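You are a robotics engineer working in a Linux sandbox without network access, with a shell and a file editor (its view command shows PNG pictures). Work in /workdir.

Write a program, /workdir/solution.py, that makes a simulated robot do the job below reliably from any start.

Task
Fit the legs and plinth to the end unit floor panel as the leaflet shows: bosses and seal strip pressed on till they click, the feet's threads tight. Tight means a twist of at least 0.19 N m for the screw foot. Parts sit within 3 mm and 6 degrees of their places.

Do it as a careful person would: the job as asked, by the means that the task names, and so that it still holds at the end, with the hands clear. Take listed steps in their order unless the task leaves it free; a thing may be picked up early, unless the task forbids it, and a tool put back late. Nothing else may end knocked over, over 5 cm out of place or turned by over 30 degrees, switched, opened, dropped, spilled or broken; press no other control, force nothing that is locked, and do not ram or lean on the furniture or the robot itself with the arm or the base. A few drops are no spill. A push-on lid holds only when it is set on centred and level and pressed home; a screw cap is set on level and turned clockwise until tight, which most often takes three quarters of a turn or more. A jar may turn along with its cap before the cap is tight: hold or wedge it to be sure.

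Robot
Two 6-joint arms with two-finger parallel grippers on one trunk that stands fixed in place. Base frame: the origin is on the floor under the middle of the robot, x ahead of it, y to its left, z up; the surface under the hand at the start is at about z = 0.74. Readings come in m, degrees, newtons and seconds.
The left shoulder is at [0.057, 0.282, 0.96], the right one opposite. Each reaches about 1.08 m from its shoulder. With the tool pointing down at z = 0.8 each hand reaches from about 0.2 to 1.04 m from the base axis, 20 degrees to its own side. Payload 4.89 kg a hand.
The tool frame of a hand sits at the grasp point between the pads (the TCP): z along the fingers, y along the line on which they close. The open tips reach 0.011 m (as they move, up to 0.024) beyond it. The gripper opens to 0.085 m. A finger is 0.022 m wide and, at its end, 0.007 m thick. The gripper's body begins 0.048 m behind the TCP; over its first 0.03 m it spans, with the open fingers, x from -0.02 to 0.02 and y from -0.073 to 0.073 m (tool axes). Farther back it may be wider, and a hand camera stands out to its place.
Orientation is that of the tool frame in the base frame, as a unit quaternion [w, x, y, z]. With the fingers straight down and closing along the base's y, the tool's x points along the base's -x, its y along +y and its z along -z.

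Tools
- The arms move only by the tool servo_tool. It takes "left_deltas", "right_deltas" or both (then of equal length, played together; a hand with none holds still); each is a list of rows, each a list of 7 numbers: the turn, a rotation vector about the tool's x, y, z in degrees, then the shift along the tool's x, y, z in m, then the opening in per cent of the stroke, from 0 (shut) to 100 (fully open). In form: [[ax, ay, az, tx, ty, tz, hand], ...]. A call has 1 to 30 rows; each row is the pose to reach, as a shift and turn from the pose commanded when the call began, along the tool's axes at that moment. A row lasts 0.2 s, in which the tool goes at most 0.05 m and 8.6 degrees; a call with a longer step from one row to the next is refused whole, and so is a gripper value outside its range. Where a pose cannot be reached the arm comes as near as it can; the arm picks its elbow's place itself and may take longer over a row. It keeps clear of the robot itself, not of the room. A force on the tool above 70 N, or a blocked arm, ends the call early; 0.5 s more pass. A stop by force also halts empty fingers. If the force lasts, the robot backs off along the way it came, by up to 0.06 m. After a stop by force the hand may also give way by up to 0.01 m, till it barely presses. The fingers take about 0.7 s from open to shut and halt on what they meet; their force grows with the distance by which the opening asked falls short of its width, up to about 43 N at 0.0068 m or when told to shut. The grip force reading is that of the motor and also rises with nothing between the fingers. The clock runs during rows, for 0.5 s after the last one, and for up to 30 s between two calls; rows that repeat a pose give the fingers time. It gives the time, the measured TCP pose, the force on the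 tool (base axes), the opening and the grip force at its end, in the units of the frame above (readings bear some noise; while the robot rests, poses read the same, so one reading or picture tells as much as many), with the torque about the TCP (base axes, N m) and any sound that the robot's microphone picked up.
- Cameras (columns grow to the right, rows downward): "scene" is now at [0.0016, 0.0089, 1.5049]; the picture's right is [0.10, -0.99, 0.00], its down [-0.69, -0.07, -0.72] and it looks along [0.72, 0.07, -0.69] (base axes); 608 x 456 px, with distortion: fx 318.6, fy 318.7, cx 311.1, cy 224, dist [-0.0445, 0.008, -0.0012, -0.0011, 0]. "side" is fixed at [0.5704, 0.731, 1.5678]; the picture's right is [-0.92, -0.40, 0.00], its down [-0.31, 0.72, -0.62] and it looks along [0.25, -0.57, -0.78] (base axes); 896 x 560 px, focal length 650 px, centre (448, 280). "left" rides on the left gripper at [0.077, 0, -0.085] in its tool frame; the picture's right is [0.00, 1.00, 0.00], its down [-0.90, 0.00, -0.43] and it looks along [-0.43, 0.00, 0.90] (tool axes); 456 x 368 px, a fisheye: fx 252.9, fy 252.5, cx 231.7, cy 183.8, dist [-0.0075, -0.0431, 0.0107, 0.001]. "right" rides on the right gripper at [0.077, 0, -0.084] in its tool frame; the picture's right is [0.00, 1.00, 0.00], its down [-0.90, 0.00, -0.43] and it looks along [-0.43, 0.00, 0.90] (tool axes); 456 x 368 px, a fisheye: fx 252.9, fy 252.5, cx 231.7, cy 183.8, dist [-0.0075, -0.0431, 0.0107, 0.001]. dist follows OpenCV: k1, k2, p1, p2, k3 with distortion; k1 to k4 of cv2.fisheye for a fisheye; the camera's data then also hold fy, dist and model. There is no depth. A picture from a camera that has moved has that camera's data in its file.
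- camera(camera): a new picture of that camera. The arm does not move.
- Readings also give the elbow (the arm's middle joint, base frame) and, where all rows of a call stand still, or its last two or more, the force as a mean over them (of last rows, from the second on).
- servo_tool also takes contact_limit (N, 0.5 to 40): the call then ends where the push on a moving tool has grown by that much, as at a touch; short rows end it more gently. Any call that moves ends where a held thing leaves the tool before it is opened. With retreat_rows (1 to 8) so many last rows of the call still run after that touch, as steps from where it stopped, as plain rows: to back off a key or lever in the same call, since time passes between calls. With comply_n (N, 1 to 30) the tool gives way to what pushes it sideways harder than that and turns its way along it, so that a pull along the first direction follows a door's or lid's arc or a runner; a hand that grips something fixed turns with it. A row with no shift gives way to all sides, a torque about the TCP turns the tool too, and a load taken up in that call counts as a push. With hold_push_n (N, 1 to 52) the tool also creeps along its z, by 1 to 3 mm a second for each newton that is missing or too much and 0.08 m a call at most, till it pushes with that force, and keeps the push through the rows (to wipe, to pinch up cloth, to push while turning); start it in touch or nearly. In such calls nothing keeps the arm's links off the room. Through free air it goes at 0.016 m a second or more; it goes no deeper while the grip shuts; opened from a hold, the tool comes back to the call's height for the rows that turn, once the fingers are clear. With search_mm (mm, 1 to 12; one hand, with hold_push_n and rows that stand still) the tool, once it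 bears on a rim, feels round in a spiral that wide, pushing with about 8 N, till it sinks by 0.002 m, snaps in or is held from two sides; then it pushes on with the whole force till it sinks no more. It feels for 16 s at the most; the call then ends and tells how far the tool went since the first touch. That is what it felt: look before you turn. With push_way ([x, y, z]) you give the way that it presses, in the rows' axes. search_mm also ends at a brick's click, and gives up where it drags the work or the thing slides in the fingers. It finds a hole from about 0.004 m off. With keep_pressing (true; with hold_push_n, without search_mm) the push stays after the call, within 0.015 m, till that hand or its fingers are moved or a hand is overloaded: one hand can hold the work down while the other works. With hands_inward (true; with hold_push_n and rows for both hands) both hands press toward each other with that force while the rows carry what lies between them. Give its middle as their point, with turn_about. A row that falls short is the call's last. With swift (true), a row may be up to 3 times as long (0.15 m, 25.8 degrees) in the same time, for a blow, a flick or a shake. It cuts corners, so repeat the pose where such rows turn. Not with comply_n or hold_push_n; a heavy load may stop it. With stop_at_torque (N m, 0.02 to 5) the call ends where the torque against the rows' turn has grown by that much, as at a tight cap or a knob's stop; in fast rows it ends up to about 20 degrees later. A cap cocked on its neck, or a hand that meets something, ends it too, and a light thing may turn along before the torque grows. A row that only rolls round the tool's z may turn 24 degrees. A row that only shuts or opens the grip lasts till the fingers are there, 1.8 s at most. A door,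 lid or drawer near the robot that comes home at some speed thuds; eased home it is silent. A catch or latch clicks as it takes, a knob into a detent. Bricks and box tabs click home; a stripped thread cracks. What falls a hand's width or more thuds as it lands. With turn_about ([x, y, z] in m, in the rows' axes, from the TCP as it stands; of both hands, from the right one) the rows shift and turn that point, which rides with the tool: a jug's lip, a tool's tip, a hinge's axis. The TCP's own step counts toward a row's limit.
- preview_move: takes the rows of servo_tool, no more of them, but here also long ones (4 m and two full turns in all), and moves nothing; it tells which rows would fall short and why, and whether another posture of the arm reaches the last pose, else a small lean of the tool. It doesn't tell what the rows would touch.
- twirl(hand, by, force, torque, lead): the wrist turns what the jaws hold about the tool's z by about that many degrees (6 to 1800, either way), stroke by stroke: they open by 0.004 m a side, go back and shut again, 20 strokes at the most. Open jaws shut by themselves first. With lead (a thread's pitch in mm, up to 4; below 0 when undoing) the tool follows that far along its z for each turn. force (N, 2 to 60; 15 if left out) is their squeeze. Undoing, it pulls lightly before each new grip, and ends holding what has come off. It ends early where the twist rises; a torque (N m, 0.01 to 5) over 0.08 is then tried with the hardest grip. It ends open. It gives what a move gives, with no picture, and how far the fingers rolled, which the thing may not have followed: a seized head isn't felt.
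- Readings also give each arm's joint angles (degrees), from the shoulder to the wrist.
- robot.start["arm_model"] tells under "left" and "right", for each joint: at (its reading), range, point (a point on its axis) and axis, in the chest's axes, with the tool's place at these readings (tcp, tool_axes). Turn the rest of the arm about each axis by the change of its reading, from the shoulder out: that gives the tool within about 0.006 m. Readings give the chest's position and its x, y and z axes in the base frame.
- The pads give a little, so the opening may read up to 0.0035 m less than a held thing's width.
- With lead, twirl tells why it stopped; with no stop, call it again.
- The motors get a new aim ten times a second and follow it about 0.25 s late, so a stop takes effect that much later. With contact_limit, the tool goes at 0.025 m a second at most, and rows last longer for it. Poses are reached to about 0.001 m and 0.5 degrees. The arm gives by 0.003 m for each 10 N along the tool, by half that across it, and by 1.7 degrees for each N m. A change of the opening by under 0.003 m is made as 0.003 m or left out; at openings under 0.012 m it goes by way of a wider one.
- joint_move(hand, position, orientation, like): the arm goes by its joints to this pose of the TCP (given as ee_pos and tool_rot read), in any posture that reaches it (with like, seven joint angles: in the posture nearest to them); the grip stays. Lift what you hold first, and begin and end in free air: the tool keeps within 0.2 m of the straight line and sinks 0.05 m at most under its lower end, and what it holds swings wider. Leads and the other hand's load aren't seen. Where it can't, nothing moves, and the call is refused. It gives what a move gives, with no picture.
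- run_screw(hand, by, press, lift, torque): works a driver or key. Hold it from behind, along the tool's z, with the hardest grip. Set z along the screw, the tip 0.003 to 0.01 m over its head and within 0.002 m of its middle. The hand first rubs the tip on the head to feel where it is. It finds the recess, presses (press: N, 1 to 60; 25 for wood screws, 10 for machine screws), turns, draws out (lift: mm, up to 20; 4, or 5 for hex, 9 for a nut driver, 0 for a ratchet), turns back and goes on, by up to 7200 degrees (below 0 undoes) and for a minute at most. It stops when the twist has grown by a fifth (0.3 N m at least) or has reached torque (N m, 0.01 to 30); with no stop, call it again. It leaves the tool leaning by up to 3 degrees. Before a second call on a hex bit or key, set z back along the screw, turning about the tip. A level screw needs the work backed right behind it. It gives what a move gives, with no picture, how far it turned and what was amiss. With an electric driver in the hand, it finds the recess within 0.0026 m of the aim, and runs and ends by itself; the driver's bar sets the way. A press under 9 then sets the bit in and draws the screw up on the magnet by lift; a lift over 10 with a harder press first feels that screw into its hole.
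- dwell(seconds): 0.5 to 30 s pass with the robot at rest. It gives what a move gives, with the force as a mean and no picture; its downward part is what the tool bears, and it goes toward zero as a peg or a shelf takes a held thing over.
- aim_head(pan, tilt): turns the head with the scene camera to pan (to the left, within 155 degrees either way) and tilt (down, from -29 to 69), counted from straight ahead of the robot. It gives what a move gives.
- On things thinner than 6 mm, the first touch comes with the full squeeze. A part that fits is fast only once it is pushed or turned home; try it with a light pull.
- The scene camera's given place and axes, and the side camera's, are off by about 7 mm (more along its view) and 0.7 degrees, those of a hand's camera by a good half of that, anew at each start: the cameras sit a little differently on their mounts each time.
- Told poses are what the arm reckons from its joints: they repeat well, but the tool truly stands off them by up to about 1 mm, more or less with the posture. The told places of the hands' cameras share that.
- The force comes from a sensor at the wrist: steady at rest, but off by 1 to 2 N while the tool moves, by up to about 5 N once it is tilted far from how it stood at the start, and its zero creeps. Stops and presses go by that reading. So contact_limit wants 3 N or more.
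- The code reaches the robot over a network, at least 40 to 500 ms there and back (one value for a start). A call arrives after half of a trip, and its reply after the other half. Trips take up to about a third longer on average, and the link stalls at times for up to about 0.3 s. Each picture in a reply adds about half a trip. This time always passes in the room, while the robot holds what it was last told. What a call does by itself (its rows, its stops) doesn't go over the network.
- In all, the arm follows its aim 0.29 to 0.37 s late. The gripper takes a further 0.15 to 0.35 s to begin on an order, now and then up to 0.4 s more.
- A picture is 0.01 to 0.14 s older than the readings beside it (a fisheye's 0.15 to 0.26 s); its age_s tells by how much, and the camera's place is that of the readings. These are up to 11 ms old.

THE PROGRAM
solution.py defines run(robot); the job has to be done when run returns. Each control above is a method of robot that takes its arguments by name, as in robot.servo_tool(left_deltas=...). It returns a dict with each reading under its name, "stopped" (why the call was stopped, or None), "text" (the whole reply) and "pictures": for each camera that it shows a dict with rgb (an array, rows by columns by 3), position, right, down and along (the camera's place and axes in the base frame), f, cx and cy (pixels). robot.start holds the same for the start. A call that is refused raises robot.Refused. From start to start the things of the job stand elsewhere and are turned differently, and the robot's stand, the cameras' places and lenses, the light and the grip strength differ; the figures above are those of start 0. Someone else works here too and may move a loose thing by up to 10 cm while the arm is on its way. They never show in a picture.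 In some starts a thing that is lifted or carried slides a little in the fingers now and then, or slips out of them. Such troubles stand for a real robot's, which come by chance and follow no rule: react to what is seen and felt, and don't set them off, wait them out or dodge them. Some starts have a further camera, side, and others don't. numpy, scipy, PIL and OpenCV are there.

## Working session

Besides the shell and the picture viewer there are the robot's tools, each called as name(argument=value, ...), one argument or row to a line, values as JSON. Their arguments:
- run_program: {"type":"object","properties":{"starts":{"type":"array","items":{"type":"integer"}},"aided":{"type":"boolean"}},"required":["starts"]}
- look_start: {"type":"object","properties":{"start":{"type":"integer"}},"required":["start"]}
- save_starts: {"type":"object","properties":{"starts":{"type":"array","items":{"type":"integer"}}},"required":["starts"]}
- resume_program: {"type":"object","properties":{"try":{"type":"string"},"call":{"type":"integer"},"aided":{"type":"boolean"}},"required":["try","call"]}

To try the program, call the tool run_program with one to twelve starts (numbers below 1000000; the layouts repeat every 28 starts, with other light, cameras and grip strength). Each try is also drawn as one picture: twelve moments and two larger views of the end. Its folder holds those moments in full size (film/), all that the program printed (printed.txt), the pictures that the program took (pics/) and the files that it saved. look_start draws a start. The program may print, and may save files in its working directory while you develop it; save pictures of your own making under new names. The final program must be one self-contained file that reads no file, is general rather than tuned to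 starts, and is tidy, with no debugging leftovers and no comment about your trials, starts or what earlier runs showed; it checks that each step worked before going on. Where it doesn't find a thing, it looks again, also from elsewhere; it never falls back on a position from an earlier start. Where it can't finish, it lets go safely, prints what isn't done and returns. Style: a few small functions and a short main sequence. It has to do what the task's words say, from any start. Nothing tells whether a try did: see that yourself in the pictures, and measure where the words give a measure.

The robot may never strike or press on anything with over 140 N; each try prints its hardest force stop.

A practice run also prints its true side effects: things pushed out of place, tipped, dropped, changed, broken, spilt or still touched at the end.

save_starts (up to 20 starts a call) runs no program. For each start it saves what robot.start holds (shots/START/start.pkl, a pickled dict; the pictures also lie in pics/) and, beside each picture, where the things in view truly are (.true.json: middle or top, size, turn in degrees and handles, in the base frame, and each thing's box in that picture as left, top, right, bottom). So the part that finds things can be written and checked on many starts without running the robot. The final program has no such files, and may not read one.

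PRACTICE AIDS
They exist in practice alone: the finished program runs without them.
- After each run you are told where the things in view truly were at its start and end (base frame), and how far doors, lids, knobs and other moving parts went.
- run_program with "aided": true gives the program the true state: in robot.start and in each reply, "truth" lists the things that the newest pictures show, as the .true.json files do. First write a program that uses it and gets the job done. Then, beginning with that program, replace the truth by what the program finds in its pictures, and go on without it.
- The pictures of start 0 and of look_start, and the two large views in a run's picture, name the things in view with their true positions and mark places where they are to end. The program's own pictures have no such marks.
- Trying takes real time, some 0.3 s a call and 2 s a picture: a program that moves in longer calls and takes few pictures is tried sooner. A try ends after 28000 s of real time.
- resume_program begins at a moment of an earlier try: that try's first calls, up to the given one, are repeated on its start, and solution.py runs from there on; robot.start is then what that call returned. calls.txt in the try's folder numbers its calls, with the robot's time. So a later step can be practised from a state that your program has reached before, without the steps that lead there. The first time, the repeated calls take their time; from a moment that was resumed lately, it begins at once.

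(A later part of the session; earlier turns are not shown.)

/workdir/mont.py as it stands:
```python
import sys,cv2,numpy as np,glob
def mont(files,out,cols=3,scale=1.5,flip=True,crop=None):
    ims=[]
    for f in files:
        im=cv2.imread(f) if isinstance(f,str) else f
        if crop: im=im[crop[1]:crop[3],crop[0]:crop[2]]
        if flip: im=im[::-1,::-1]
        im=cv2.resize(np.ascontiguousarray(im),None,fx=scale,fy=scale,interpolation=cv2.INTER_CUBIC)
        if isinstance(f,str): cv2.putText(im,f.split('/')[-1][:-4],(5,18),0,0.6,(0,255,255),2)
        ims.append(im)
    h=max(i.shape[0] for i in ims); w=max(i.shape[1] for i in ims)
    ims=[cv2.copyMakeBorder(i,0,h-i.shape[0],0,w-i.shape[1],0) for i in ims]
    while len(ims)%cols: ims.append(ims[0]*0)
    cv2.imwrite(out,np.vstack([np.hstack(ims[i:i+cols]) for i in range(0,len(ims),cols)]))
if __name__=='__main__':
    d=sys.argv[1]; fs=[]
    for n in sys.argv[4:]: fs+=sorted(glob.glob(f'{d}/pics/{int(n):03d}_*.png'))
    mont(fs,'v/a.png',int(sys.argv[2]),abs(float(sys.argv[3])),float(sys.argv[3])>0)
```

run_program(
  starts=[205,206,207,208,209,210,211,212,213,214,215,216],
)

```text
start 205: the program ran to its end; ended at 1657 s after 764 calls; force stops 0; side effects: none; picture: runs/036_start205/film.png
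truly, at the start (base frame, m): end unit floor panel middle [0.805, 0.065, 0.749], turned -97.0 degrees; leg tube middle [0.71, 0.422, 0.805], turned -165.0 degrees; leg tube middle [0.684, 0.283, 0.805], turned -90.0 degrees; leg tube middle [0.764, 0.42, 0.805], turned 99.0 degrees; leg tube middle [0.605, 0.336, 0.805], turned 98.0 degrees; plinth peg ring middle [0.634, -0.199, 0.755], turned -35.0 degrees; plinth peg ring middle [0.664, -0.29, 0.755], turned 169.0 degrees; notched plinth board middle [0.975, -0.05, 0.816], turned -90.0 degrees; plinth vent grille middle [0.958, 0.179, 0.765], turned -98.0 degrees; leg boss middle [0.854, 0.367, 0.768], turned -90.0 degrees; screw foot middle [0.771, -0.183, 0.761], turned -154.0 degrees; leg boss middle [0.854, 0.283, 0.768], turned -90.0 degrees; screw foot middle [0.756, -0.338, 0.761], turned 45.0 degrees; leg boss middle [0.936, 0.367, 0.768], turned -90.0 degrees; screw foot middle [0.863, -0.163, 0.761], turned 75.0 degrees; leg boss middle [0.936, 0.283, 0.768], turned -90.0 degrees
truly, at the end (base frame, m): end unit floor panel middle [0.805, 0.065, 0.749], turned -97.0 degrees; leg tube middle [0.731, -0.031, 0.828], turned -17.0 degrees; leg tube middle [0.826, -0.044, 0.828], turned 134.0 degrees; leg tube middle [0.756, 0.177, 0.828], turned 39.0 degrees; leg tube middle [0.851, 0.166, 0.828], turned -28.0 degrees; plinth peg ring middle [0.864, 0.165, 0.806], turned -98.0 degrees; plinth peg ring middle [0.838, -0.045, 0.806], turned -95.0 degrees; notched plinth board middle [0.888, 0.054, 0.828], turned -97.0 degrees; plinth vent grille middle [0.896, 0.054, 0.873], turned -97.0 degrees; leg boss middle [0.825, -0.043, 0.769], turned -112.0 degrees; screw foot middle [0.851, 0.166, 0.884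], turned 123.0 degrees; leg boss middle [0.851, 0.165, 0.769], turned -94.0 degrees; screw foot middle [0.826, -0.044, 0.884], turned -38.0 degrees; leg boss middle [0.731, -0.031, 0.769], turned -124.0 degrees; screw foot middle [0.756, 0.177, 0.884], turned -26.0 degrees; leg boss middle [0.757, 0.177, 0.769], turned -94.0 degrees
Trouble: the seal strip cannot be put there as it sits in the fingers
A foot is tight at 0.51 N m.
A foot is tight at 0.61 N m.
A foot is tight at 0.66 N m.
A foot is tight at 0.73 N m.
The legs and the plinth are fitted.

start 206: the program ran to its end; ended at 1477 s after 704 calls; force stops 0; side effects: none; picture: runs/036_start206/film.png
truly, at the start (base frame, m): end unit floor panel middle [0.818, 0.129, 0.749], turned -93.0 degrees; leg tube middle [0.684, 0.467, 0.805], turned -90.0 degrees; leg tube middle [0.627, 0.417, 0.805], turned -40.0 degrees; leg tube middle [0.675, 0.522, 0.805], turned -71.0 degrees; leg tube middle [0.766, 0.383, 0.805], turned -90.0 degrees; plinth peg ring middle [0.63, -0.06, 0.755], turned 162.0 degrees; plinth peg ring middle [0.696, -0.156, 0.755], turned -89.0 degrees; notched plinth board middle [0.975, 0.05, 0.816], turned -90.0 degrees; plinth vent grille middle [0.963, 0.286, 0.765], turned -81.0 degrees; leg boss middle [0.854, 0.467, 0.768], turned -90.0 degrees; screw foot middle [0.663, -0.242, 0.761], turned 175.0 degrees; leg boss middle [0.854, 0.383, 0.768], turned -90.0 degrees; screw foot middle [0.775, -0.127, 0.761], turned -98.0 degrees; leg boss middle [0.936, 0.467, 0.768], turned -90.0 degrees; screw foot middle [0.771, -0.237, 0.761], turned -162.0 degrees; leg boss middle [0.936, 0.383, 0.768], turned -90.0 degrees
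truly, at the end (base frame, m): end unit floor panel middle [0.818, 0.129, 0.749], turned -93.0 degrees; leg tube middle [0.761, 0.238, 0.828], turned 91.0 degrees; leg tube middle [0.847, 0.023, 0.828], turned 167.0 degrees; leg tube middle [0.752, 0.028, 0.828], turned 85.0 degrees; leg tube middle [0.856, 0.233, 0.828], turned 152.0 degrees; plinth peg ring middle [0.859, 0.022, 0.806], turned -94.0 degrees; plinth peg ring middle [0.869, 0.232, 0.806], turned -94.0 degrees; notched plinth board middle [0.9, 0.125, 0.828], turned -93.0 degrees; plinth vent grille middle [0.907, 0.125, 0.873], turned -93.0 degrees; leg boss middle [0.846, 0.023, 0.769], turned -170.0 degrees; screw foot middle [0.761, 0.238, 0.884], turned 111.0 degrees; leg boss middle [0.856, 0.233, 0.769], turned -141.0 degrees; screw foot middle [0.856, 0.233, 0.884], turned 178.0 degrees; leg boss middle [0.761, 0.237, 0.769], turned -166.0 degrees; screw foot middle [0.847, 0.023, 0.884], turned 100.0 degrees; leg boss middle [0.752, 0.027, 0.769], turned 175.0 degrees
A foot is tight at 0.67 N m.
A foot is tight at 0.65 N m.
A foot is tight at 0.77 N m.
A foot is tight at 0.69 N m.
The legs and the plinth are fitted.

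start 207: the program ran to its end; ended at 1678 s after 738 calls; force stops 0; side effects: none; picture: runs/036_start207/film.png
truly, at the start (base frame, m): end unit floor panel middle [0.808, 0.06, 0.749], turned -94.0 degrees; leg tube middle [0.629, 0.366, 0.805], turned 117.0 degrees; leg tube middle [0.684, 0.283, 0.805], turned -90.0 degrees; leg tube middle [0.632, 0.278, 0.805], turned -167.0 degrees; leg tube middle [0.766, 0.283, 0.805], turned -90.0 degrees; plinth peg ring middle [0.684, -0.17, 0.755], turned -85.0 degrees; plinth peg ring middle [0.724, -0.314, 0.755], turned -158.0 degrees; notched plinth board middle [0.975, -0.05, 0.816], turned -90.0 degrees; plinth vent grille middle [0.965, 0.173, 0.765], turned -78.0 degrees; leg boss middle [0.728, 0.434, 0.761], turned 13.0 degrees; screw foot middle [0.824, -0.213, 0.761], turned -90.0 degrees; leg boss middle [0.854, 0.283, 0.768], turned -90.0 degrees; screw foot middle [0.824, -0.297, 0.761], turned -90.0 degrees; leg boss middle [0.936, 0.367, 0.768], turned -90.0 degrees; screw foot middle [0.906, -0.213, 0.761], turned -90.0 degrees; leg boss middle [0.936, 0.283, 0.768], turned -90.0 degrees
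truly, at the end (base frame, m): end unit floor panel middle [0.808, 0.06, 0.749], turned -94.0 degrees; leg tube middle [0.849, 0.162, 0.828], turned 1.0 degrees; leg tube middle [0.738, -0.04, 0.828], turned 131.0 degrees; leg tube middle [0.833, -0.047, 0.828], turned 61.0 degrees; leg tube middle [0.754, 0.17, 0.828], turned 151.0 degrees; plinth peg ring middle [0.861, 0.161, 0.806], turned -95.0 degrees; plinth peg ring middle [0.844, -0.048, 0.806], turned -95.0 degrees; notched plinth board middle [0.889, 0.054, 0.828], turned -95.0 degrees; plinth vent grille middle [0.897, 0.053, 0.873], turned -95.0 degrees; leg boss middle [0.738, -0.04, 0.769], turned -7.0 degrees; screw foot middle [0.849, 0.162, 0.884], turned -163.0 degrees; leg boss middle [0.755, 0.17, 0.769], turned -137.0 degrees; screw foot middle [0.754, 0.17, 0.884], turned 149.0 degrees; leg boss middle [0.849, 0.162, 0.769], turned -111.0 degrees; screw foot middle [0.833, -0.047, 0.884], turned 165.0 degrees; leg boss middle [0.833, -0.047, 0.769], turned -145.0 degrees
A foot is tight at 0.59 N m.
A foot is tight at 0.57 N m.
A foot is tight at 0.52 N m.
Trouble: the screw foot is not where it was
A foot is tight at 0.60 N m.
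The legs and the plinth are fitted.

start 208: the program ran to its end; ended at 1669 s after 738 calls; force stops 0; side effects: none; picture: runs/036_start208/film.png
truly, at the start (base frame, m): end unit floor panel middle [0.81, 0.167, 0.749], turned -92.0 degrees; leg tube middle [0.627, 0.473, 0.805], turned -121.0 degrees; leg tube middle [0.661, 0.329, 0.805], turned 140.0 degrees; leg tube middle [0.693, 0.529, 0.805], turned 143.0 degrees; leg tube middle [0.766, 0.383, 0.805], turned -90.0 degrees; plinth peg ring middle [0.749, -0.048, 0.755], turned 147.0 degrees; plinth peg ring middle [0.68, -0.185, 0.755], turned 13.0 degrees; notched plinth board middle [0.975, 0.05, 0.816], turned -90.0 degrees; plinth vent grille middle [0.961, 0.28, 0.765], turned 107.0 degrees; leg boss middle [0.81, 0.489, 0.769], turned 134.0 degrees; screw foot middle [0.855, -0.063, 0.761], turned 153.0 degrees; leg boss middle [0.854, 0.383, 0.768], turned -90.0 degrees; screw foot middle [0.663, -0.105, 0.761], turned 90.0 degrees; leg boss middle [0.936, 0.467, 0.768], turned -90.0 degrees; screw foot middle [0.779, -0.288, 0.761], turned 53.0 degrees; leg boss middle [0.936, 0.383, 0.768], turned -90.0 degrees
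truly, at the end (base frame, m): end unit floor panel middle [0.809, 0.167, 0.749], turned -92.0 degrees; leg tube middle [0.839, 0.061, 0.828], turned 102.0 degrees; leg tube middle [0.847, 0.27, 0.828], turned 28.0 degrees; leg tube middle [0.743, 0.064, 0.828], turned -74.0 degrees; leg tube middle [0.751, 0.274, 0.828], turned 145.0 degrees; plinth peg ring middle [0.86, 0.269, 0.806], turned -93.0 degrees; plinth peg ring middle [0.851, 0.06, 0.806], turned -93.0 degrees; notched plinth board middle [0.893, 0.163, 0.828], turned -92.0 degrees; plinth vent grille middle [0.9, 0.162, 0.873], turned 88.0 degrees; leg boss middle [0.752, 0.274, 0.769], turned 99.0 degrees; screw foot middle [0.839, 0.061, 0.884], turned 36.0 degrees; leg boss middle [0.744, 0.064, 0.769], turned -151.0 degrees; screw foot middle [0.847, 0.27, 0.884], turned 16.0 degrees; leg boss middle [0.847, 0.27, 0.769], turned -101.0 degrees; screw foot middle [0.751, 0.274, 0.884], turned -19.0 degrees; leg boss middle [0.839, 0.061, 0.769], turned -97.0 degrees
A foot is tight at 0.88 N m.
A foot is tight at 0.71 N m.
A foot is tight at 0.82 N m.
A foot is tight at 0.87 N m.
The legs and the plinth are fitted.

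start 209: the program ran to its end; ended at 1590 s after 745 calls; force stops 0; side effects: none; picture: runs/036_start209/film.png
truly, at the start (base frame, m): end unit floor panel middle [0.796, 0.113, 0.749], turned -92.0 degrees; leg tube middle [0.631, 0.345, 0.805], turned 80.0 degrees; leg tube middle [0.788, 0.473, 0.805], turned 90.0 degrees; leg tube middle [0.766, 0.417, 0.805], turned -90.0 degrees; leg tube middle [0.657, 0.473, 0.805], turned 146.0 degrees; plinth peg ring middle [0.762, -0.123, 0.755], turned 13.0 degrees; plinth peg ring middle [0.637, -0.106, 0.755], turned 142.0 degrees; notched plinth board middle [0.975, 0.0, 0.816], turned -90.0 degrees; plinth vent grille middle [0.991, 0.237, 0.765], turned -84.0 degrees; leg boss middle [0.854, 0.417, 0.768], turned -90.0 degrees; screw foot middle [0.899, -0.096, 0.761], turned 78.0 degrees; leg boss middle [0.854, 0.333, 0.768], turned -90.0 degrees; screw foot middle [0.762, -0.295, 0.761], turned -67.0 degrees; leg boss middle [0.936, 0.417, 0.768], turned -90.0 degrees; screw foot middle [0.663, -0.216, 0.761], turned -61.0 degrees; leg boss middle [0.936, 0.333, 0.768], turned -90.0 degrees
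truly, at the end (base frame, m): end unit floor panel middle [0.795, 0.113, 0.749], turned -92.0 degrees; leg tube middle [0.832, 0.216, 0.828], turned -43.0 degrees; leg tube middle [0.729, 0.011, 0.828], turned -123.0 degrees; leg tube middle [0.824, 0.006, 0.828], turned 107.0 degrees; leg tube middle [0.736, 0.221, 0.828], turned -48.0 degrees; plinth peg ring middle [0.844, 0.216, 0.806], turned -94.0 degrees; plinth peg ring middle [0.836, 0.006, 0.806], turned -92.0 degrees; notched plinth board middle [0.876, 0.11, 0.828], turned -92.0 degrees; plinth vent grille middle [0.883, 0.11, 0.873], turned -93.0 degrees; leg boss middle [0.729, 0.01, 0.769], turned 109.0 degrees; screw foot middle [0.736, 0.221, 0.884], turned -63.0 degrees; leg boss middle [0.832, 0.217, 0.769], turned -99.0 degrees; screw foot middle [0.825, 0.006, 0.884], turned -139.0 degrees; leg boss middle [0.824, 0.007, 0.769], turned -121.0 degrees; screw foot middle [0.832, 0.216, 0.884], turned -140.0 degrees; leg boss middle [0.737, 0.22, 0.769], turned -107.0 degrees
A foot is tight at 0.53 N m.
A foot is tight at 0.57 N m.
A foot is tight at 0.63 N m.
A foot is tight at 0.57 N m.
The legs and the plinth are fitted.

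start 210: the program ran to its end; ended at 1522 s after 685 calls; force stops 0; side effects: none; picture: runs/036_start210/film.png
truly, at the start (base frame, m): end unit floor panel middle [0.8, -0.05, 0.749], turned -90.0 degrees; leg tube middle [0.71, 0.13, 0.805], turned 76.0 degrees; leg tube middle [0.763, 0.325, 0.805], turned -176.0 degrees; leg tube middle [0.63, 0.262, 0.805], turned 162.0 degrees; leg tube middle [0.637, 0.13, 0.805], turned 99.0 degrees; plinth peg ring middle [0.861, -0.24, 0.755], turned -95.0 degrees; plinth peg ring middle [0.745, -0.345, 0.755], turned -20.0 degrees; notched plinth board middle [0.975, -0.15, 0.816], turned -90.0 degrees; plinth vent grille middle [0.942, 0.082, 0.765], turned -103.0 degrees; leg boss middle [0.854, 0.267, 0.768], turned -90.0 degrees; screw foot middle [0.68, -0.448, 0.761], turned -85.0 degrees; leg boss middle [0.854, 0.183, 0.768], turned -90.0 degrees; screw foot middle [0.798, -0.476, 0.761], turned -51.0 degrees; leg boss middle [0.936, 0.267, 0.768], turned -90.0 degrees; screw foot middle [0.734, -0.248, 0.761], turned 21.0 degrees; leg boss middle [0.936, 0.183, 0.768], turned -90.0 degrees
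truly, at the end (base frame, m): end unit floor panel middle [0.799, -0.05, 0.749], turned -90.0 degrees; leg tube middle [0.832, -0.155, 0.828], turned -50.0 degrees; leg tube middle [0.736, -0.155, 0.828], turned -35.0 degrees; leg tube middle [0.832, 0.055, 0.828], turned 42.0 degrees; leg tube middle [0.738, 0.055, 0.828], turned -9.0 degrees; plinth peg ring middle [0.844, -0.155, 0.806], turned -89.0 degrees; plinth peg ring middle [0.844, 0.055, 0.806], turned -91.0 degrees; notched plinth board middle [0.88, -0.05, 0.828], turned -90.0 degrees; plinth vent grille middle [0.888, -0.05, 0.873], turned -90.0 degrees; leg boss middle [0.832, 0.055, 0.769], turned -99.0 degrees; screw foot middle [0.736, -0.155, 0.884], turned -113.0 degrees; leg boss middle [0.737, 0.055, 0.769], turned -88.0 degrees; screw foot middle [0.738, 0.055, 0.884], turned -85.0 degrees; leg boss middle [0.832, -0.155, 0.769], turned -124.0 degrees; screw foot middle [0.832, -0.155, 0.884], turned -108.0 degrees; leg boss middle [0.737, -0.155, 0.769], turned -103.0 degrees
A foot is tight at 0.59 N m.
A foot is tight at 0.53 N m.
A foot is tight at 0.51 N m.
A foot is tight at 0.59 N m.
The legs and the plinth are fitted.

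start 211: the program ran to its end; ended at 1767 s after 795 calls; force stops 0; side effects: none; picture: runs/036_start211/film.png
truly, at the start (base frame, m): end unit floor panel middle [0.807, -0.022, 0.749], turned -95.0 degrees; leg tube middle [0.621, 0.268, 0.805], turned -64.0 degrees; leg tube middle [0.684, 0.183, 0.805], turned -90.0 degrees; leg tube middle [0.619, 0.186, 0.805], turned -169.0 degrees; leg tube middle [0.766, 0.183, 0.805], turned -90.0 degrees; plinth peg ring middle [0.692, -0.27, 0.755], turned 120.0 degrees; plinth peg ring middle [0.733, -0.353, 0.755], turned -85.0 degrees; notched plinth board middle [0.975, -0.15, 0.816], turned -90.0 degrees; plinth vent grille middle [0.97, 0.079, 0.765], turned -87.0 degrees; leg boss middle [0.759, 0.32, 0.762], turned -107.0 degrees; screw foot middle [0.834, -0.483, 0.761], turned 161.0 degrees; leg boss middle [0.854, 0.183, 0.768], turned -90.0 degrees; screw foot middle [0.824, -0.397, 0.761], turned -90.0 degrees; leg boss middle [0.951, 0.32, 0.762], turned 15.0 degrees; screw foot middle [0.683, -0.445, 0.761], turned 164.0 degrees; leg boss middle [0.936, 0.183, 0.768], turned -90.0 degrees
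truly, at the end (base frame, m): end unit floor panel middle [0.807, -0.023, 0.749], turned -95.0 degrees; leg tube middle [0.737, -0.122, 0.828], turned -102.0 degrees; leg tube middle [0.832, -0.13, 0.828], turned 138.0 degrees; leg tube middle [0.848, 0.079, 0.828], turned 64.0 degrees; leg tube middle [0.754, 0.087, 0.828], turned -97.0 degrees; plinth peg ring middle [0.861, 0.078, 0.806], turned -94.0 degrees; plinth peg ring middle [0.844, -0.131, 0.806], turned -94.0 degrees; notched plinth board middle [0.888, -0.032, 0.828], turned -95.0 degrees; plinth vent grille middle [0.896, -0.032, 0.873], turned 85.0 degrees; leg boss middle [0.737, -0.122, 0.769], turned -152.0 degrees; screw foot middle [0.834, -0.483, 0.761], turned 161.0 degrees; leg boss middle [0.849, 0.079, 0.769], turned -150.0 degrees; screw foot middle [0.848, 0.079, 0.884], turned -162.0 degrees; leg boss middle [0.754, 0.087, 0.769], turned -3.0 degrees; screw foot middle [0.69, -0.453, 0.759], turned 176.0 degrees; leg boss middle [0.832, -0.13, 0.769], turned -115.0 degrees
Trouble: the peg ring cannot be put there as it sits in the fingers
Trouble: the peg ring is not where it was
A foot is tight at 0.59 N m.
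A foot is tight at 0.62 N m.
Trouble: the screw foot is not where it was
Trouble: the screw foot is not where it was
Trouble: the screw foot is not where it was
Trouble: the screw foot is not where it was
Trouble: the screw foot is not where it was
Gave up, as the screw foot is not where it was. Not done: fit screw foot 3, screw in screw foot 3, tighten screw foot 3, fit screw foot 4, screw in screw foot 4, tighten screw foot 4, centre the plinth.

start 212: the program ran to its end; ended at 1235 s after 522 calls; force stops 0; side effects: none; picture: runs/036_start212/film.png
truly, at the start (base frame, m): end unit floor panel middle [0.804, 0.07, 0.749], turned -90.0 degrees; leg tube middle [0.747, 0.421, 0.805], turned -38.0 degrees; leg tube middle [0.624, 0.316, 0.805], turned -136.0 degrees; leg tube middle [0.97, 0.149, 0.805], turned 20.0 degrees; leg tube middle [0.644, 0.42, 0.805], turned -179.0 degrees; plinth peg ring middle [0.747, -0.33, 0.755], turned -71.0 degrees; plinth peg ring middle [0.706, -0.234, 0.755], turned -80.0 degrees; notched plinth board middle [0.975, -0.05, 0.816], turned -90.0 degrees; plinth vent grille middle [1.001, 0.314, 0.765], turned 89.0 degrees; leg boss middle [0.854, 0.367, 0.768], turned -90.0 degrees; screw foot middle [0.788, -0.151, 0.761], turned -31.0 degrees; leg boss middle [0.854, 0.283, 0.768], turned -90.0 degrees; screw foot middle [0.689, -0.148, 0.761], turned -110.0 degrees; leg boss middle [0.954, 0.429, 0.762], turned 11.0 degrees; screw foot middle [0.906, -0.213, 0.761], turned -90.0 degrees; leg boss middle [0.936, 0.283, 0.768], turned -90.0 degrees
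truly, at the end (base frame, m): end unit floor panel middle [0.804, 0.07, 0.749], turned -90.0 degrees; leg tube middle [0.742, 0.175, 0.828], turned -124.0 degrees; leg tube middle [0.838, 0.174, 0.828], turned -150.0 degrees; leg tube middle [0.741, -0.035, 0.828], turned 16.0 degrees; leg tube middle [0.838, -0.035, 0.828], turned 91.0 degrees; plinth peg ring middle [0.85, -0.036, 0.806], turned -89.0 degrees; plinth peg ring middle [0.85, 0.174, 0.806], turned -90.0 degrees; notched plinth board middle [0.887, 0.069, 0.828], turned -90.0 degrees; plinth vent grille middle [1.001, 0.314, 0.765], turned 89.0 degrees; leg boss middle [0.838, 0.175, 0.769], turned -112.0 degrees; screw foot middle [0.788, -0.151, 0.761], turned -31.0 degrees; leg boss middle [0.743, 0.175, 0.769], turned -152.0 degrees; screw foot middle [0.689, -0.148, 0.761], turned -110.0 degrees; leg boss middle [0.742, -0.035, 0.769], turned -46.0 degrees; screw foot middle [0.906, -0.213, 0.761], turned -90.0 degrees; leg boss middle [0.837, -0.035, 0.769], turned -99.0 degrees
Trouble: the leg boss keeps sliding in the fingers
Trouble: no vent grille was found that a hand can bring to its place
Trouble: no vent grille was found that a hand can bring to its place
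Trouble: no vent grille was found that a hand can bring to its place
Trouble: no vent grille was found that a hand can bring to its place
Trouble: no vent grille was found that a hand can bring to its place
Gave up, as no vent grille was found that a hand can bring to its place. Not done: fit vent grille, fit seal strip, fit screw foot 1, screw in screw foot 1, tighten screw foot 1, fit screw foot 2, screw in screw foot 2, tighten screw foot 2, fit screw foot 3, screw in screw foot 3, tighten screw foot 3, fit screw foot 4, screw in screw foot 4, tighten screw foot 4, centre the plinth.

start 213: the program ran to its end; ended at 1862 s after 804 calls; force stops 0; side effects: none; picture: runs/036_start213/film.png
truly, at the start (base frame, m): end unit floor panel middle [0.801, 0.015, 0.749], turned -88.0 degrees; leg tube middle [0.734, 0.376, 0.805], turned -113.0 degrees; leg tube middle [0.642, 0.369, 0.805], turned 50.0 degrees; leg tube middle [0.631, 0.266, 0.805], turned -63.0 degrees; leg tube middle [0.766, 0.233, 0.805], turned -90.0 degrees; plinth peg ring middle [0.72, -0.246, 0.755], turned 94.0 degrees; plinth peg ring middle [0.647, -0.329, 0.755], turned -12.0 degrees; notched plinth board middle [0.975, -0.1, 0.816], turned -90.0 degrees; plinth vent grille middle [0.992, 0.139, 0.765], turned -77.0 degrees; leg boss middle [0.854, 0.317, 0.768], turned -90.0 degrees; screw foot middle [0.878, -0.212, 0.761], turned -69.0 degrees; leg boss middle [0.854, 0.233, 0.768], turned -90.0 degrees; screw foot middle [0.812, -0.411, 0.761], turned -1.0 degrees; leg boss middle [0.936, 0.317, 0.768], turned -90.0 degrees; screw foot middle [0.73, -0.357, 0.761], turned 110.0 degrees; leg boss middle [0.936, 0.233, 0.768], turned -90.0 degrees
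truly, at the end (base frame, m): end unit floor panel middle [0.801, 0.015, 0.749], turned -88.0 degrees; leg tube middle [0.742, -0.091, 0.828], turned 25.0 degrees; leg tube middle [0.737, 0.119, 0.828], turned -148.0 degrees; leg tube middle [0.832, 0.12, 0.828], turned 171.0 degrees; leg tube middle [0.837, -0.089, 0.828], turned 135.0 degrees; plinth peg ring middle [0.844, 0.121, 0.806], turned -89.0 degrees; plinth peg ring middle [0.849, -0.089, 0.806], turned -89.0 degrees; notched plinth board middle [0.883, 0.017, 0.828], turned -88.0 degrees; plinth vent grille middle [0.89, 0.018, 0.873], turned -88.0 degrees; leg boss middle [0.837, -0.089, 0.769], turned -117.0 degrees; screw foot middle [0.737, 0.119, 0.884], turned -159.0 degrees; leg boss middle [0.737, 0.119, 0.769], turned -140.0 degrees; screw foot middle [0.837, -0.089, 0.884], turned -68.0 degrees; leg boss middle [0.832, 0.121, 0.769], turned -102.0 degrees; screw foot middle [0.832, 0.12, 0.884], turned 54.0 degrees; leg boss middle [0.742, -0.091, 0.769], turned -108.0 degrees
Trouble: the peg ring is not where it was
Trouble: the left arm was stopped: stopped in row 5 (left hand): the held thing left the tool; the commanded pose is now the measured one
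A foot is tight at 0.64 N m.
A foot is tight at 0.75 N m.
A foot is tight at 0.52 N m.
A foot is tight at 0.77 N m.
The legs and the plinth are fitted.

start 214: the program ran to its end; ended at 1434 s after 719 calls; force stops 0; side effects: none; picture: runs/036_start214/film.png
truly, at the start (base frame, m): end unit floor panel middle [0.796, 0.039, 0.749], turned -92.0 degrees; leg tube middle [0.684, 0.367, 0.805], turned -90.0 degrees; leg tube middle [0.684, 0.283, 0.805], turned -90.0 degrees; leg tube middle [0.658, 0.426, 0.805], turned 137.0 degrees; leg tube middle [0.625, 0.362, 0.805], turned 6.0 degrees; plinth peg ring middle [0.718, -0.256, 0.755], turned -13.0 degrees; plinth peg ring middle [0.641, -0.205, 0.755], turned -18.0 degrees; notched plinth board middle [0.975, -0.05, 0.816], turned -90.0 degrees; plinth vent grille middle [0.965, 0.167, 0.765], turned -91.0 degrees; leg boss middle [0.854, 0.367, 0.768], turned -90.0 degrees; screw foot middle [0.769, -0.165, 0.761], turned 91.0 degrees; leg boss middle [0.777, 0.425, 0.762], turned 83.0 degrees; screw foot middle [0.831, -0.377, 0.761], turned -118.0 degrees; leg boss middle [0.975, 0.426, 0.762], turned -18.0 degrees; screw foot middle [0.906, -0.213, 0.761], turned -90.0 degrees; leg boss middle [0.936, 0.283, 0.768], turned -90.0 degrees
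truly, at the end (base frame, m): end unit floor panel middle [0.794, 0.039, 0.749], turned -93.0 degrees; leg tube middle [0.738, 0.147, 0.828], turned 173.0 degrees; leg tube middle [0.832, 0.142, 0.828], turned 149.0 degrees; leg tube middle [0.728, -0.063, 0.828], turned -83.0 degrees; leg tube middle [0.823, -0.068, 0.828], turned -133.0 degrees; plinth peg ring middle [0.835, -0.068, 0.806], turned -94.0 degrees; plinth peg ring middle [0.845, 0.141, 0.806], turned -92.0 degrees; notched plinth board middle [0.876, 0.035, 0.828], turned -92.0 degrees; plinth vent grille middle [0.884, 0.035, 0.873], turned -92.0 degrees; leg boss middle [0.823, -0.068, 0.769], turned -107.0 degrees; screw foot middle [0.832, 0.142, 0.884], turned -13.0 degrees; leg boss middle [0.728, -0.063, 0.769], turned 28.0 degrees; screw foot middle [0.823, -0.068, 0.884], turned 142.0 degrees; leg boss middle [0.737, 0.146, 0.769], turned -62.0 degrees; screw foot middle [0.738, 0.147, 0.884], turned -174.0 degrees; leg boss middle [0.832, 0.142, 0.769], turned -105.0 degrees
A foot is tight at 0.55 N m.
A foot is tight at 0.58 N m.
A foot is tight at 0.54 N m.
A foot is tight at 0.70 N m.
The legs and the plinth are fitted.

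start 215: the program ran to its end; ended at 1446 s after 657 calls; force stops 0; side effects: none; picture: runs/036_start215/film.png
truly, at the start (base frame, m): end unit floor panel middle [0.798, 0.157, 0.749], turned -91.0 degrees; leg tube middle [0.632, 0.412, 0.805], turned 67.0 degrees; leg tube middle [0.684, 0.383, 0.805], turned -90.0 degrees; leg tube middle [0.769, 0.52, 0.805], turned -6.0 degrees; leg tube middle [0.691, 0.524, 0.805], turned 13.0 degrees; plinth peg ring middle [0.735, -0.086, 0.755], turned 17.0 degrees; plinth peg ring middle [0.632, -0.225, 0.755], turned 64.0 degrees; notched plinth board middle [0.975, 0.05, 0.816], turned -90.0 degrees; plinth vent grille middle [0.979, 0.274, 0.765], turned -80.0 degrees; leg boss middle [0.854, 0.467, 0.768], turned -90.0 degrees; screw foot middle [0.824, -0.113, 0.761], turned -90.0 degrees; leg boss middle [0.854, 0.383, 0.768], turned -90.0 degrees; screw foot middle [0.751, -0.24, 0.761], turned -34.0 degrees; leg boss middle [0.936, 0.467, 0.768], turned -90.0 degrees; screw foot middle [0.906, -0.113, 0.761], turned -90.0 degrees; leg boss middle [0.936, 0.383, 0.768], turned -90.0 degrees
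truly, at the end (base frame, m): end unit floor panel middle [0.798, 0.157, 0.749], turned -91.0 degrees; leg tube middle [0.833, 0.261, 0.828], turned -52.0 degrees; leg tube middle [0.829, 0.052, 0.828], turned 131.0 degrees; leg tube middle [0.734, 0.053, 0.828], turned 164.0 degrees; leg tube middle [0.738, 0.262, 0.828], turned -166.0 degrees; plinth peg ring middle [0.845, 0.261, 0.806], turned -93.0 degrees; plinth peg ring middle [0.841, 0.051, 0.806], turned -90.0 degrees; notched plinth board middle [0.88, 0.156, 0.828], turned -91.0 degrees; plinth vent grille middle [0.888, 0.156, 0.873], turned -91.0 degrees; leg boss middle [0.734, 0.053, 0.769], turned -159.0 degrees; screw foot middle [0.833, 0.261, 0.884], turned -179.0 degrees; leg boss middle [0.829, 0.051, 0.769], turned -119.0 degrees; screw foot middle [0.829, 0.052, 0.884], turned -121.0 degrees; leg boss middle [0.833, 0.261, 0.769], turned -104.0 degrees; screw foot middle [0.738, 0.262, 0.884], turned 165.0 degrees; leg boss middle [0.738, 0.263, 0.769], turned -80.0 degrees
A foot is tight at 0.74 N m.
A foot is tight at 0.64 N m.
A foot is tight at 0.65 N m.
A foot is tight at 0.52 N m.
The legs and the plinth are fitted.

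start 216: the program ran to its end; ended at 1177 s after 444 calls; force stops 0; side effects: none; picture: runs/036_start216/film.png
truly, at the start (base frame, m): end unit floor panel middle [0.805, 0.025, 0.749], turned -90.0 degrees; leg tube middle [0.684, 0.317, 0.805], turned -90.0 degrees; leg tube middle [0.636, 0.379, 0.805], turned 8.0 degrees; leg tube middle [0.623, 0.276, 0.805], turned 70.0 degrees; leg tube middle [0.777, 0.378, 0.805], turned 54.0 degrees; plinth peg ring middle [0.749, -0.309, 0.755], turned 3.0 degrees; plinth peg ring middle [0.672, -0.318, 0.755], turned -173.0 degrees; notched plinth board middle [0.975, -0.1, 0.816], turned -90.0 degrees; plinth vent grille middle [0.982, 0.121, 0.765], turned -98.0 degrees; leg boss middle [0.854, 0.317, 0.768], turned -90.0 degrees; screw foot middle [0.778, -0.203, 0.761], turned -75.0 degrees; leg boss middle [0.854, 0.233, 0.768], turned -90.0 degrees; screw foot middle [0.78, -0.395, 0.761], turned -174.0 degrees; leg boss middle [0.936, 0.317, 0.768], turned -90.0 degrees; screw foot middle [0.894, -0.198, 0.761], turned 8.0 degrees; leg boss middle [0.936, 0.233, 0.768], turned -90.0 degrees
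truly, at the end (base frame, m): end unit floor panel middle [0.804, 0.025, 0.749], turned -90.0 degrees; leg tube middle [0.837, 0.13, 0.828], turned -102.0 degrees; leg tube middle [0.741, 0.129, 0.828], turned -91.0 degrees; leg tube middle [0.838, -0.08, 0.828], turned 35.0 degrees; leg tube middle [0.743, -0.08, 0.828], turned -66.0 degrees; plinth peg ring middle [0.749, -0.309, 0.755], turned 3.0 degrees; plinth peg ring middle [0.849, 0.13, 0.806], turned -90.0 degrees; notched plinth board middle [0.975, -0.1, 0.816], turned -90.0 degrees; plinth vent grille middle [0.982, 0.121, 0.765], turned -98.0 degrees; leg boss middle [0.742, 0.13, 0.769], turned -91.0 degrees; screw foot middle [0.778, -0.203, 0.761], turned -75.0 degrees; leg boss middle [0.838, -0.08, 0.769], turned -132.0 degrees; screw foot middle [0.78, -0.395, 0.761], turned -174.0 degrees; leg boss middle [0.837, 0.13, 0.769], turned -105.0 degrees; screw foot middle [0.894, -0.198, 0.761], turned 8.0 degrees; leg boss middle [0.743, -0.08, 0.769], turned -99.0 degrees
Trouble: the peg ring is not where it was
Trouble: the right arm met something on its way in
Trouble: the right arm met something on its way in
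Trouble: the right arm met something on its way in
Trouble: the right arm met something on its way in
Trouble: the right arm met something on its way in
Gave up, as the right arm met something on its way in. Not done: fit peg ring 2, fit plinth board, fit vent grille, fit seal strip, fit screw foot 1, screw in screw foot 1, tighten screw foot 1, fit screw foot 2, screw in screw foot 2, tighten screw foot 2, fit screw foot 3, screw in screw foot 3, tighten screw foot 3, fit screw foot 4, screw in screw foot 4, tighten screw foot 4, centre the plinth.
```

```bash
cd /workdir; cat off.py; for s in 211 212 216; do echo $s; ls runs/036_start$s/pics | grep png | tr '\n' ' '; echo; done; cat runs/036_start216/printed.txt | head -20
```

```text
import json,glob,sys
for f in sorted(glob.glob('/workdir/src/[a-z]_*.py')): exec(compile(open(f).read(),f,'exec'))
def loadp(path):
    p=json.load(open(path.replace('.png','.json'))); p['rgb']=cv2.imread(path)[:,:,::-1].copy(); return p
def loadv(path,mount,opening=0.085):
    p=loadp(path); v=View(p,mount); v.name=path
    if p.get('model')=='fisheye': v.blockers=placed(v.told@inv(CAMERA),hand_solids(opening))
    return v
def overlay(v,items,scale=2,crop=True,gam=0.7):
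    im=(255*(np.asarray(v.lens['rgb'])[:,:,::-1]/255.)**gam).astype(np.uint8)
    im=cv2.resize(im,None,fx=scale,fy=scale,interpolation=cv2.INTER_CUBIC); al=[]
    for sh,T in items:
        _,uv,_=v.contour(sh,T); al.append(uv)
        for u in (uv+0.5)*scale-0.5: cv2.circle(im,(int(round(u[0])),int(round(u[1]))),1,(0,0,255),-1)
    al=np.vstack(al)
    if crop and len(al):
        lo=np.maximum((al.min(0)-12)*scale,0).astype(int); hi=((al.max(0)+12)*scale).astype(int); im=im[lo[1]:hi[1],lo[0]:hi[0]]
    return im
from mont import mont
def shapefit(fn,par,poses,views,pspread,mounts=None,reaches=(6,4,3,2,2,2),step=0.002,fixed=(),mspread=(0.004,)*3+(0.5,)*3):
    """offline: fit shape parameters, several poses and (optionally) camera mounts"""
    names=[k for k in par if k not in fixed]; hs=list(mounts or [])
    sp=np.r_[[0.003]*len(names),np.tile(pspread,len(poses)),np.tile(mspread,len(hs))]; x=np.zeros(len(sp))
    def unpack(x):
        p=dict(par); p.update({k:par[k]+x[i] for i,k in enumerate(names)}); o=len(names)
        Ts=[shift(*T[:3,3])@nudge(x[o+6*i:o+6*i+6])@shift(*-T[:3,3])@T for i,T in enumerate(poses)]; o+=6*len(poses)
        return p,Ts,{h:mounts[h]@nudge(x[o+6*i:o+6*i+6]) for i,h in enumerate(hs)}
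    for reach in reaches:
        p,Ts,Ms=unpack(x); sh=Shape(*fn(p),step=step); R=[];E=[];W=[]
        alt=[unpack(x+d) for d in np.diag(sp*1e-3)]; ash=[Shape(*fn(a[0])) for a in alt]
        for v in views:
            h=v.name.split('_')[-1][:-4]
            if h in Ms: v.mount=Ms[h]
            for j,T in enumerate(Ts):
              for k,s in enumerate(sh.drawn):
                one=Shape(sh.solids,step=step); one.drawn=[s]
                pts,uv,n=v.contour(one,T)
                if len(pts)<2: continue
                e,c=v.edges(uv,n,reach); loc=apply(inv(s.pose),pts)/(s.half+1e-12); cols=[]
                for a,b in zip(alt,ash):
                    q=apply(a[1][j]@b.drawn[k].pose,loc*(b.drawn[k].half+1e-12))
                    cols.append(((v.pixels(apply(inv(v.told@a[2].get(h,v.mount)),q))-uv)*n).sum(1)*1e3)
                R.append(np.column_stack(cols));E.append(e);W.append(c)
        J,e,c=np.vstack(R),np.concatenate(E),np.concatenate(W); st=np.zeros(len(x))
        for width in (reach,0.5*reach,0.3*reach,0.3*reach):
            w=c**2/(1+((e-J@st)/width)**2)**2
            st=np.linalg.solve(J.T@(w[:,None]*J)+np.eye(len(x)),J.T@(w*e)-x/sp)
        x=x+st*sp
    p,Ts,Ms=unpack(x); print('med|e|',np.median(np.abs(e-J@st)).round(2),len(e),{k:round(float(v)*1000,1) for k,v in p.items()})
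    for T in Ts: print('   ',np.round(T[:3,3],4),np.round(as_vector(T)[3:],2))
    for h in Ms:
        print('   mount',h,np.round(as_vector(Ms[h])*[1e3,1e3,1e3,1,1,1],2))
    for v in views:
        h=v.name.split('_')[-1][:-4]
        if h in Ms: v.mount=Ms[h]
    return Shape(*fn(p)),Ts,Ms
def multifit(mk,par,items,reaches=(5,4,3,2,2,2),fixed=()):
    """items: (view, pose, spread(6, in pose's own frame)); shared shape parameters"""
    names=[k for k in par if k not in fixed]; n=len(names); sp=np.r_[[.002]*n,np.concatenate([i[2] for i in items])]; x=np.zeros(len(sp))
    def P(x): return {**par,**{k:par[k]+x[i] for i,k in enumerate(names)}}
    for reach in reaches:
        sh=mk(P(x)); ash=[mk(P(x+d)) for d in np.diag(sp*1e-3)[:n]]; R=[];E=[];W=[]
        for j,(vw,T0,_) in enumerate(items):
            o=n+6*j; T=T0@nudge(x[o:o+6])
            for k,s in enumerate(sh.drawn):
                keep=sh.drawn; sh.drawn=[s]; pts,uv,nr=vw.contour(sh,T); sh.drawn=keep
                if len(pts)<2: continue
                e,c=vw.edges(uv,nr,reach); loc=apply(inv(s.pose),pts)/(s.half+1e-12); J=np.zeros((len(pts),len(x)))
                for i,b in enumerate(ash): J[:,i]=((vw.project(apply(T@b.drawn[k].pose,loc*(b.drawn[k].half+1e-12)))-uv)*nr).sum(1)*1e3
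                for i in range(6): J[:,o+i]=((vw.project(apply(T0@nudge(x[o:o+6]+np.eye(6)[i]*sp[o+i]*1e-3),pts))-uv)*nr).sum(1)*1e3
                R.append(J);E.append(e);W.append(c)
        J,e,c=np.vstack(R),np.concatenate(E),np.concatenate(W); st=np.zeros(len(x))
        for width in (reach,.5*reach,.3*reach,.3*reach):
            w=c**2/(1+((e-J@st)/width)**2)**2; st=np.linalg.solve(J.T@(w[:,None]*J)+np.eye(len(x)),J.T@(w*e)-x/sp)
        x=x+st*sp
    print('med',np.median(np.abs(e-J@st)).round(2),{k:round(float(a)*1000,2) for k,a in P(x).items()})
    print((x[n:].reshape(-1,6)*[1e3,1e3,1e3,1,1,1]).round(2))
    return mk(P(x)),[it[1]@nudge(x[n+6*j:n+6*j+6]) for j,it in enumerate(items)]
import pickle
SHAPES={s.name:s for s in KIT}
def loadk(path):
    d=pickle.load(open(path,'rb')); lens=dict(d['lens'],rgb=cv2.imdecode(np.frombuffer(d['png'],np.uint8),1)[:,:,::-1].copy())
    d['view']=View(lens,d['mount'],[Solid(*b) for b in d['blockers']]); d['view'].name=path; ps=[]
    for n,T,f in d.get('parts',()): p=Part(SHAPES[n],T); p.fitted=f; ps.append(p)
    d['parts']=ps; d['part']=ps[d['index']] if 'index' in d else None
    return d
def mm(T): return (as_vector(T)*[1e3,1e3,1e3,1,1,1]).round(2)
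np.set_printoptions(suppress=True, precision=4, linewidth=200)
def statecell(path,n=0):
    from mock import Mock
    st=pickle.load(open(path,'rb')); r=Mock(n); r.start={**r.start,**st['readings'],'arm_model':st['model']}; r.d=dict(r.start)
    cell=Cell(r); cell.furniture=[Solid(*s) for s in st['furniture']]; cell.clutter=st['clutter']
    for d in st['parts']:
        p=Part(SHAPES[d['shape']],d['pose']); vars(p).update({k:v for k,v in d.items() if k!='shape'}); cell.parts.append(p)
    for a,(m,asked) in zip(cell.arms,st['arms']): a.mount,a.asked=m,asked
    return cell
def log(*a): pass
211
000_left.png 000_right.png 000_scene.png 000_side.png 005_right.png 010_left.png 014_left.png 018_left.png 022_left.png 026_left.png 030_left.png 035_right.png 039_right.png 043_right.png 047_right.png 051_right.png 058_left.png 066_left.png 078_left.png 087_left.png 099_left.png 107_left.png 110_left.png 123_left.png 131_left.png 134_left.png 147_left.png 155_left.png 164_left.png 171_left.png 181_left.png 187_right.png 195_right.png 198_right.png 207_right.png 212_left.png 219_left.png 229_left.png 232_left.png 240_left.png 249_left.png 254_right.png 262_right.png 268_right.png 277_right.png 281_left.png 284_left.png 287_left.png 290_left.png 293_left.png 297_left.png 301_right.png 304_right.png 307_right.png 310_right.png 313_right.png 318_right.png 325_right.png 334_right.png 341_right.png 348_right.png 353_right.png 356_right.png 360_left.png 363_left.png 366_left.png 369_left.png 373_left.png 376_left.png 380_right.png 383_right.png 386_right.png 389_right.png 392_right.png 397_right.png 404_right.png 411_right.png 416_right.png 423_right.png 430_right.png 434_right.png 442_right.png 445_right.png 454_right.png 459_right.png 468_right.png 478_right.png 485_right.png 495_right.png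 500_left.png 539_left.png 546_right.png 575_right.png 582_right.png 591_right.png 595_right.png 651_right.png 657_left.png 680_right.png 683_right.png 687_left.png 690_left.png 694_left.png 697_left.png 700_left.png 703_left.png 707_right.png 710_right.png 713_right.png 716_right.png 719_right.png 724_right.png 727_right.png 731_left.png 734_left.png 737_left.png 740_left.png 743_left.png 746_left.png 750_right.png 753_right.png 756_right.png 759_right.png 762_right.png 767_right.png 770_right.png 774_left.png 777_left.png 780_left.png 783_left.png 786_left.png 789_left.png 793_right.png 796_right.png 799_right.png 802_right.png 805_right.png 810_right.png 813_right.png 817_left.png 820_left.png 823_left.png 826_left.png 829_left.png 832_left.png 836_right.png 839_right.png 842_right.png 845_right.png 848_right.png 853_right.png 
212
000_left.png 000_right.png 000_scene.png 000_side.png 005_right.png 010_left.png 014_left.png 018_left.png 022_left.png 025_left.png 030_left.png 035_right.png 039_right.png 043_right.png 047_right.png 051_right.png 055_right.png 060_left.png 063_left.png 067_left.png 071_left.png 074_left.png 078_left.png 083_right.png 086_right.png 090_right.png 093_right.png 097_right.png 103_left.png 111_left.png 123_left.png 131_left.png 142_left.png 150_left.png 161_left.png 169_left.png 172_left.png 176_left.png 181_left.png 184_left.png 194_right.png 198_left.png 201_left.png 205_left.png 208_left.png 211_left.png 214_left.png 219_right.png 222_right.png 225_right.png 228_right.png 232_right.png 238_left.png 245_left.png 249_left.png 260_left.png 268_left.png 277_left.png 281_left.png 288_left.png 298_left.png 301_left.png 308_left.png 318_left.png 321_left.png 328_left.png 338_left.png 343_right.png 350_right.png 358_right.png 364_right.png 371_right.png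 381_right.png 389_right.png 396_right.png 401_right.png 408_right.png 415_right.png 419_right.png 423_left.png 426_left.png 429_left.png 432_left.png 435_left.png 438_left.png 442_right.png 446_right.png 449_right.png 452_right.png 455_right.png 459_right.png 463_left.png 466_left.png 469_left.png 472_left.png 475_left.png 478_left.png 482_right.png 485_right.png 489_right.png 492_right.png 495_right.png 498_right.png 503_left.png 506_left.png 509_left.png 512_left.png 515_left.png 518_left.png 522_right.png 525_right.png 528_right.png 531_right.png 534_right.png 538_right.png 542_left.png 545_left.png 548_left.png 551_left.png 554_left.png 557_left.png 561_right.png 564_right.png 567_right.png 570_right.png 574_right.png 
216
000_left.png 000_right.png 000_scene.png 000_side.png 005_right.png 010_left.png 015_left.png 019_left.png 023_left.png 027_left.png 031_left.png 036_right.png 040_right.png 044_right.png 048_right.png 052_right.png 059_left.png 067_left.png 080_left.png 088_left.png 100_left.png 109_left.png 120_left.png 128_left.png 143_left.png 151_left.png 161_left.png 167_right.png 175_right.png 185_right.png 189_left.png 197_left.png 207_left.png 210_left.png 218_left.png 228_left.png 233_right.png 236_right.png 240_left.png 243_left.png 247_left.png 250_left.png 253_left.png 256_left.png 261_right.png 264_right.png 267_right.png 270_right.png 273_right.png 278_right.png 285_right.png 293_right.png 297_right.png 305_right.png 309_left.png 312_left.png 315_left.png 319_left.png 322_left.png 325_left.png 329_right.png 332_right.png 335_right.png 339_right.png 342_right.png 347_right.png 354_right.png 358_left.png 361_left.png 364_left.png 368_left.png 371_left.png 374_left.png 378_right.png 381_right.png 384_right.png 387_right.png 391_right.png 395_right.png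 403_right.png 407_left.png 410_left.png 413_left.png 416_left.png 419_left.png 422_left.png 427_right.png 430_right.png 433_right.png 436_right.png 439_right.png 444_right.png 451_right.png 455_left.png 458_left.png 461_left.png 464_left.png 467_left.png 471_left.png 475_right.png 478_right.png 481_right.png 484_right.png 487_right.png 492_right.png 
Trouble: the peg ring is not where it was
Trouble: the right arm met something on its way in
Trouble: the right arm met something on its way in
Trouble: the right arm met something on its way in
Trouble: the right arm met something on its way in
Trouble: the right arm met something on its way in
Gave up, as the right arm met something on its way in. Not done: fit peg ring 2, fit plinth board, fit vent grille, fit seal strip, fit screw foot 1, screw in screw foot 1, tighten screw foot 1, fit screw foot 2, screw in screw foot 2, tighten screw foot 2, fit screw foot 3, screw in screw foot 3, tighten screw foot 3, fit screw foot 4, screw in screw foot 4, tighten screw foot 4, centre the plinth.
```

```bash
cd /workdir; cat mont.py; cat > pm.py <<'EOF'
import sys,cv2,glob,numpy as np
from mont import mont
run=sys.argv[1]; ims=[]
for n in sys.argv[3:]:
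    f=glob.glob('runs/%s/pics/%03d_*.png'%(run,int(n)))[0]
    im=cv2.imread(f); im=(255*(im/255.)**0.75).astype(np.uint8); cv2.putText(im,f.split('/')[-1],(5,15),0,0.5,(0,255,255),1); ims.append(im)
c=int(sys.argv[2])
while len(ims)%c: ims.append(np.zeros_like(ims[0]))
cv2.imwrite('m.png',np.vstack([np.hstack(ims[i:i+c]) for i in range(0,len(ims),c)]))
EOF
python3 pm.py 036_start216 3 233 278 297 347 395 492
```

```text
import sys,cv2,numpy as np,glob
def mont(files,out,cols=3,scale=1.5,flip=True,crop=None):
    ims=[]
    for f in files:
        im=cv2.imread(f) if isinstance(f,str) else f
        if crop: im=im[crop[1]:crop[3],crop[0]:crop[2]]
        if flip: im=im[::-1,::-1]
        im=cv2.resize(np.ascontiguousarray(im),None,fx=scale,fy=scale,interpolation=cv2.INTER_CUBIC)
        if isinstance(f,str): cv2.putText(im,f.split('/')[-1][:-4],(5,18),0,0.6,(0,255,255),2)
        ims.append(im)
    h=max(i.shape[0] for i in ims); w=max(i.shape[1] for i in ims)
    ims=[cv2.copyMakeBorder(i,0,h-i.shape[0],0,w-i.shape[1],0) for i in ims]
    while len(ims)%cols: ims.append(ims[0]*0)
    cv2.imwrite(out,np.vstack([np.hstack(ims[i:i+cols]) for i in range(0,len(ims),cols)]))
if __name__=='__main__':
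    d=sys.argv[1]; fs=[]
    for n in sys.argv[4:]: fs+=sorted(glob.glob(f'{d}/pics/{int(n):03d}_*.png'))
    mont(fs,'v/a.png',int(sys.argv[2]),abs(float(sys.argv[3])),float(sys.argv[3])>0)
```

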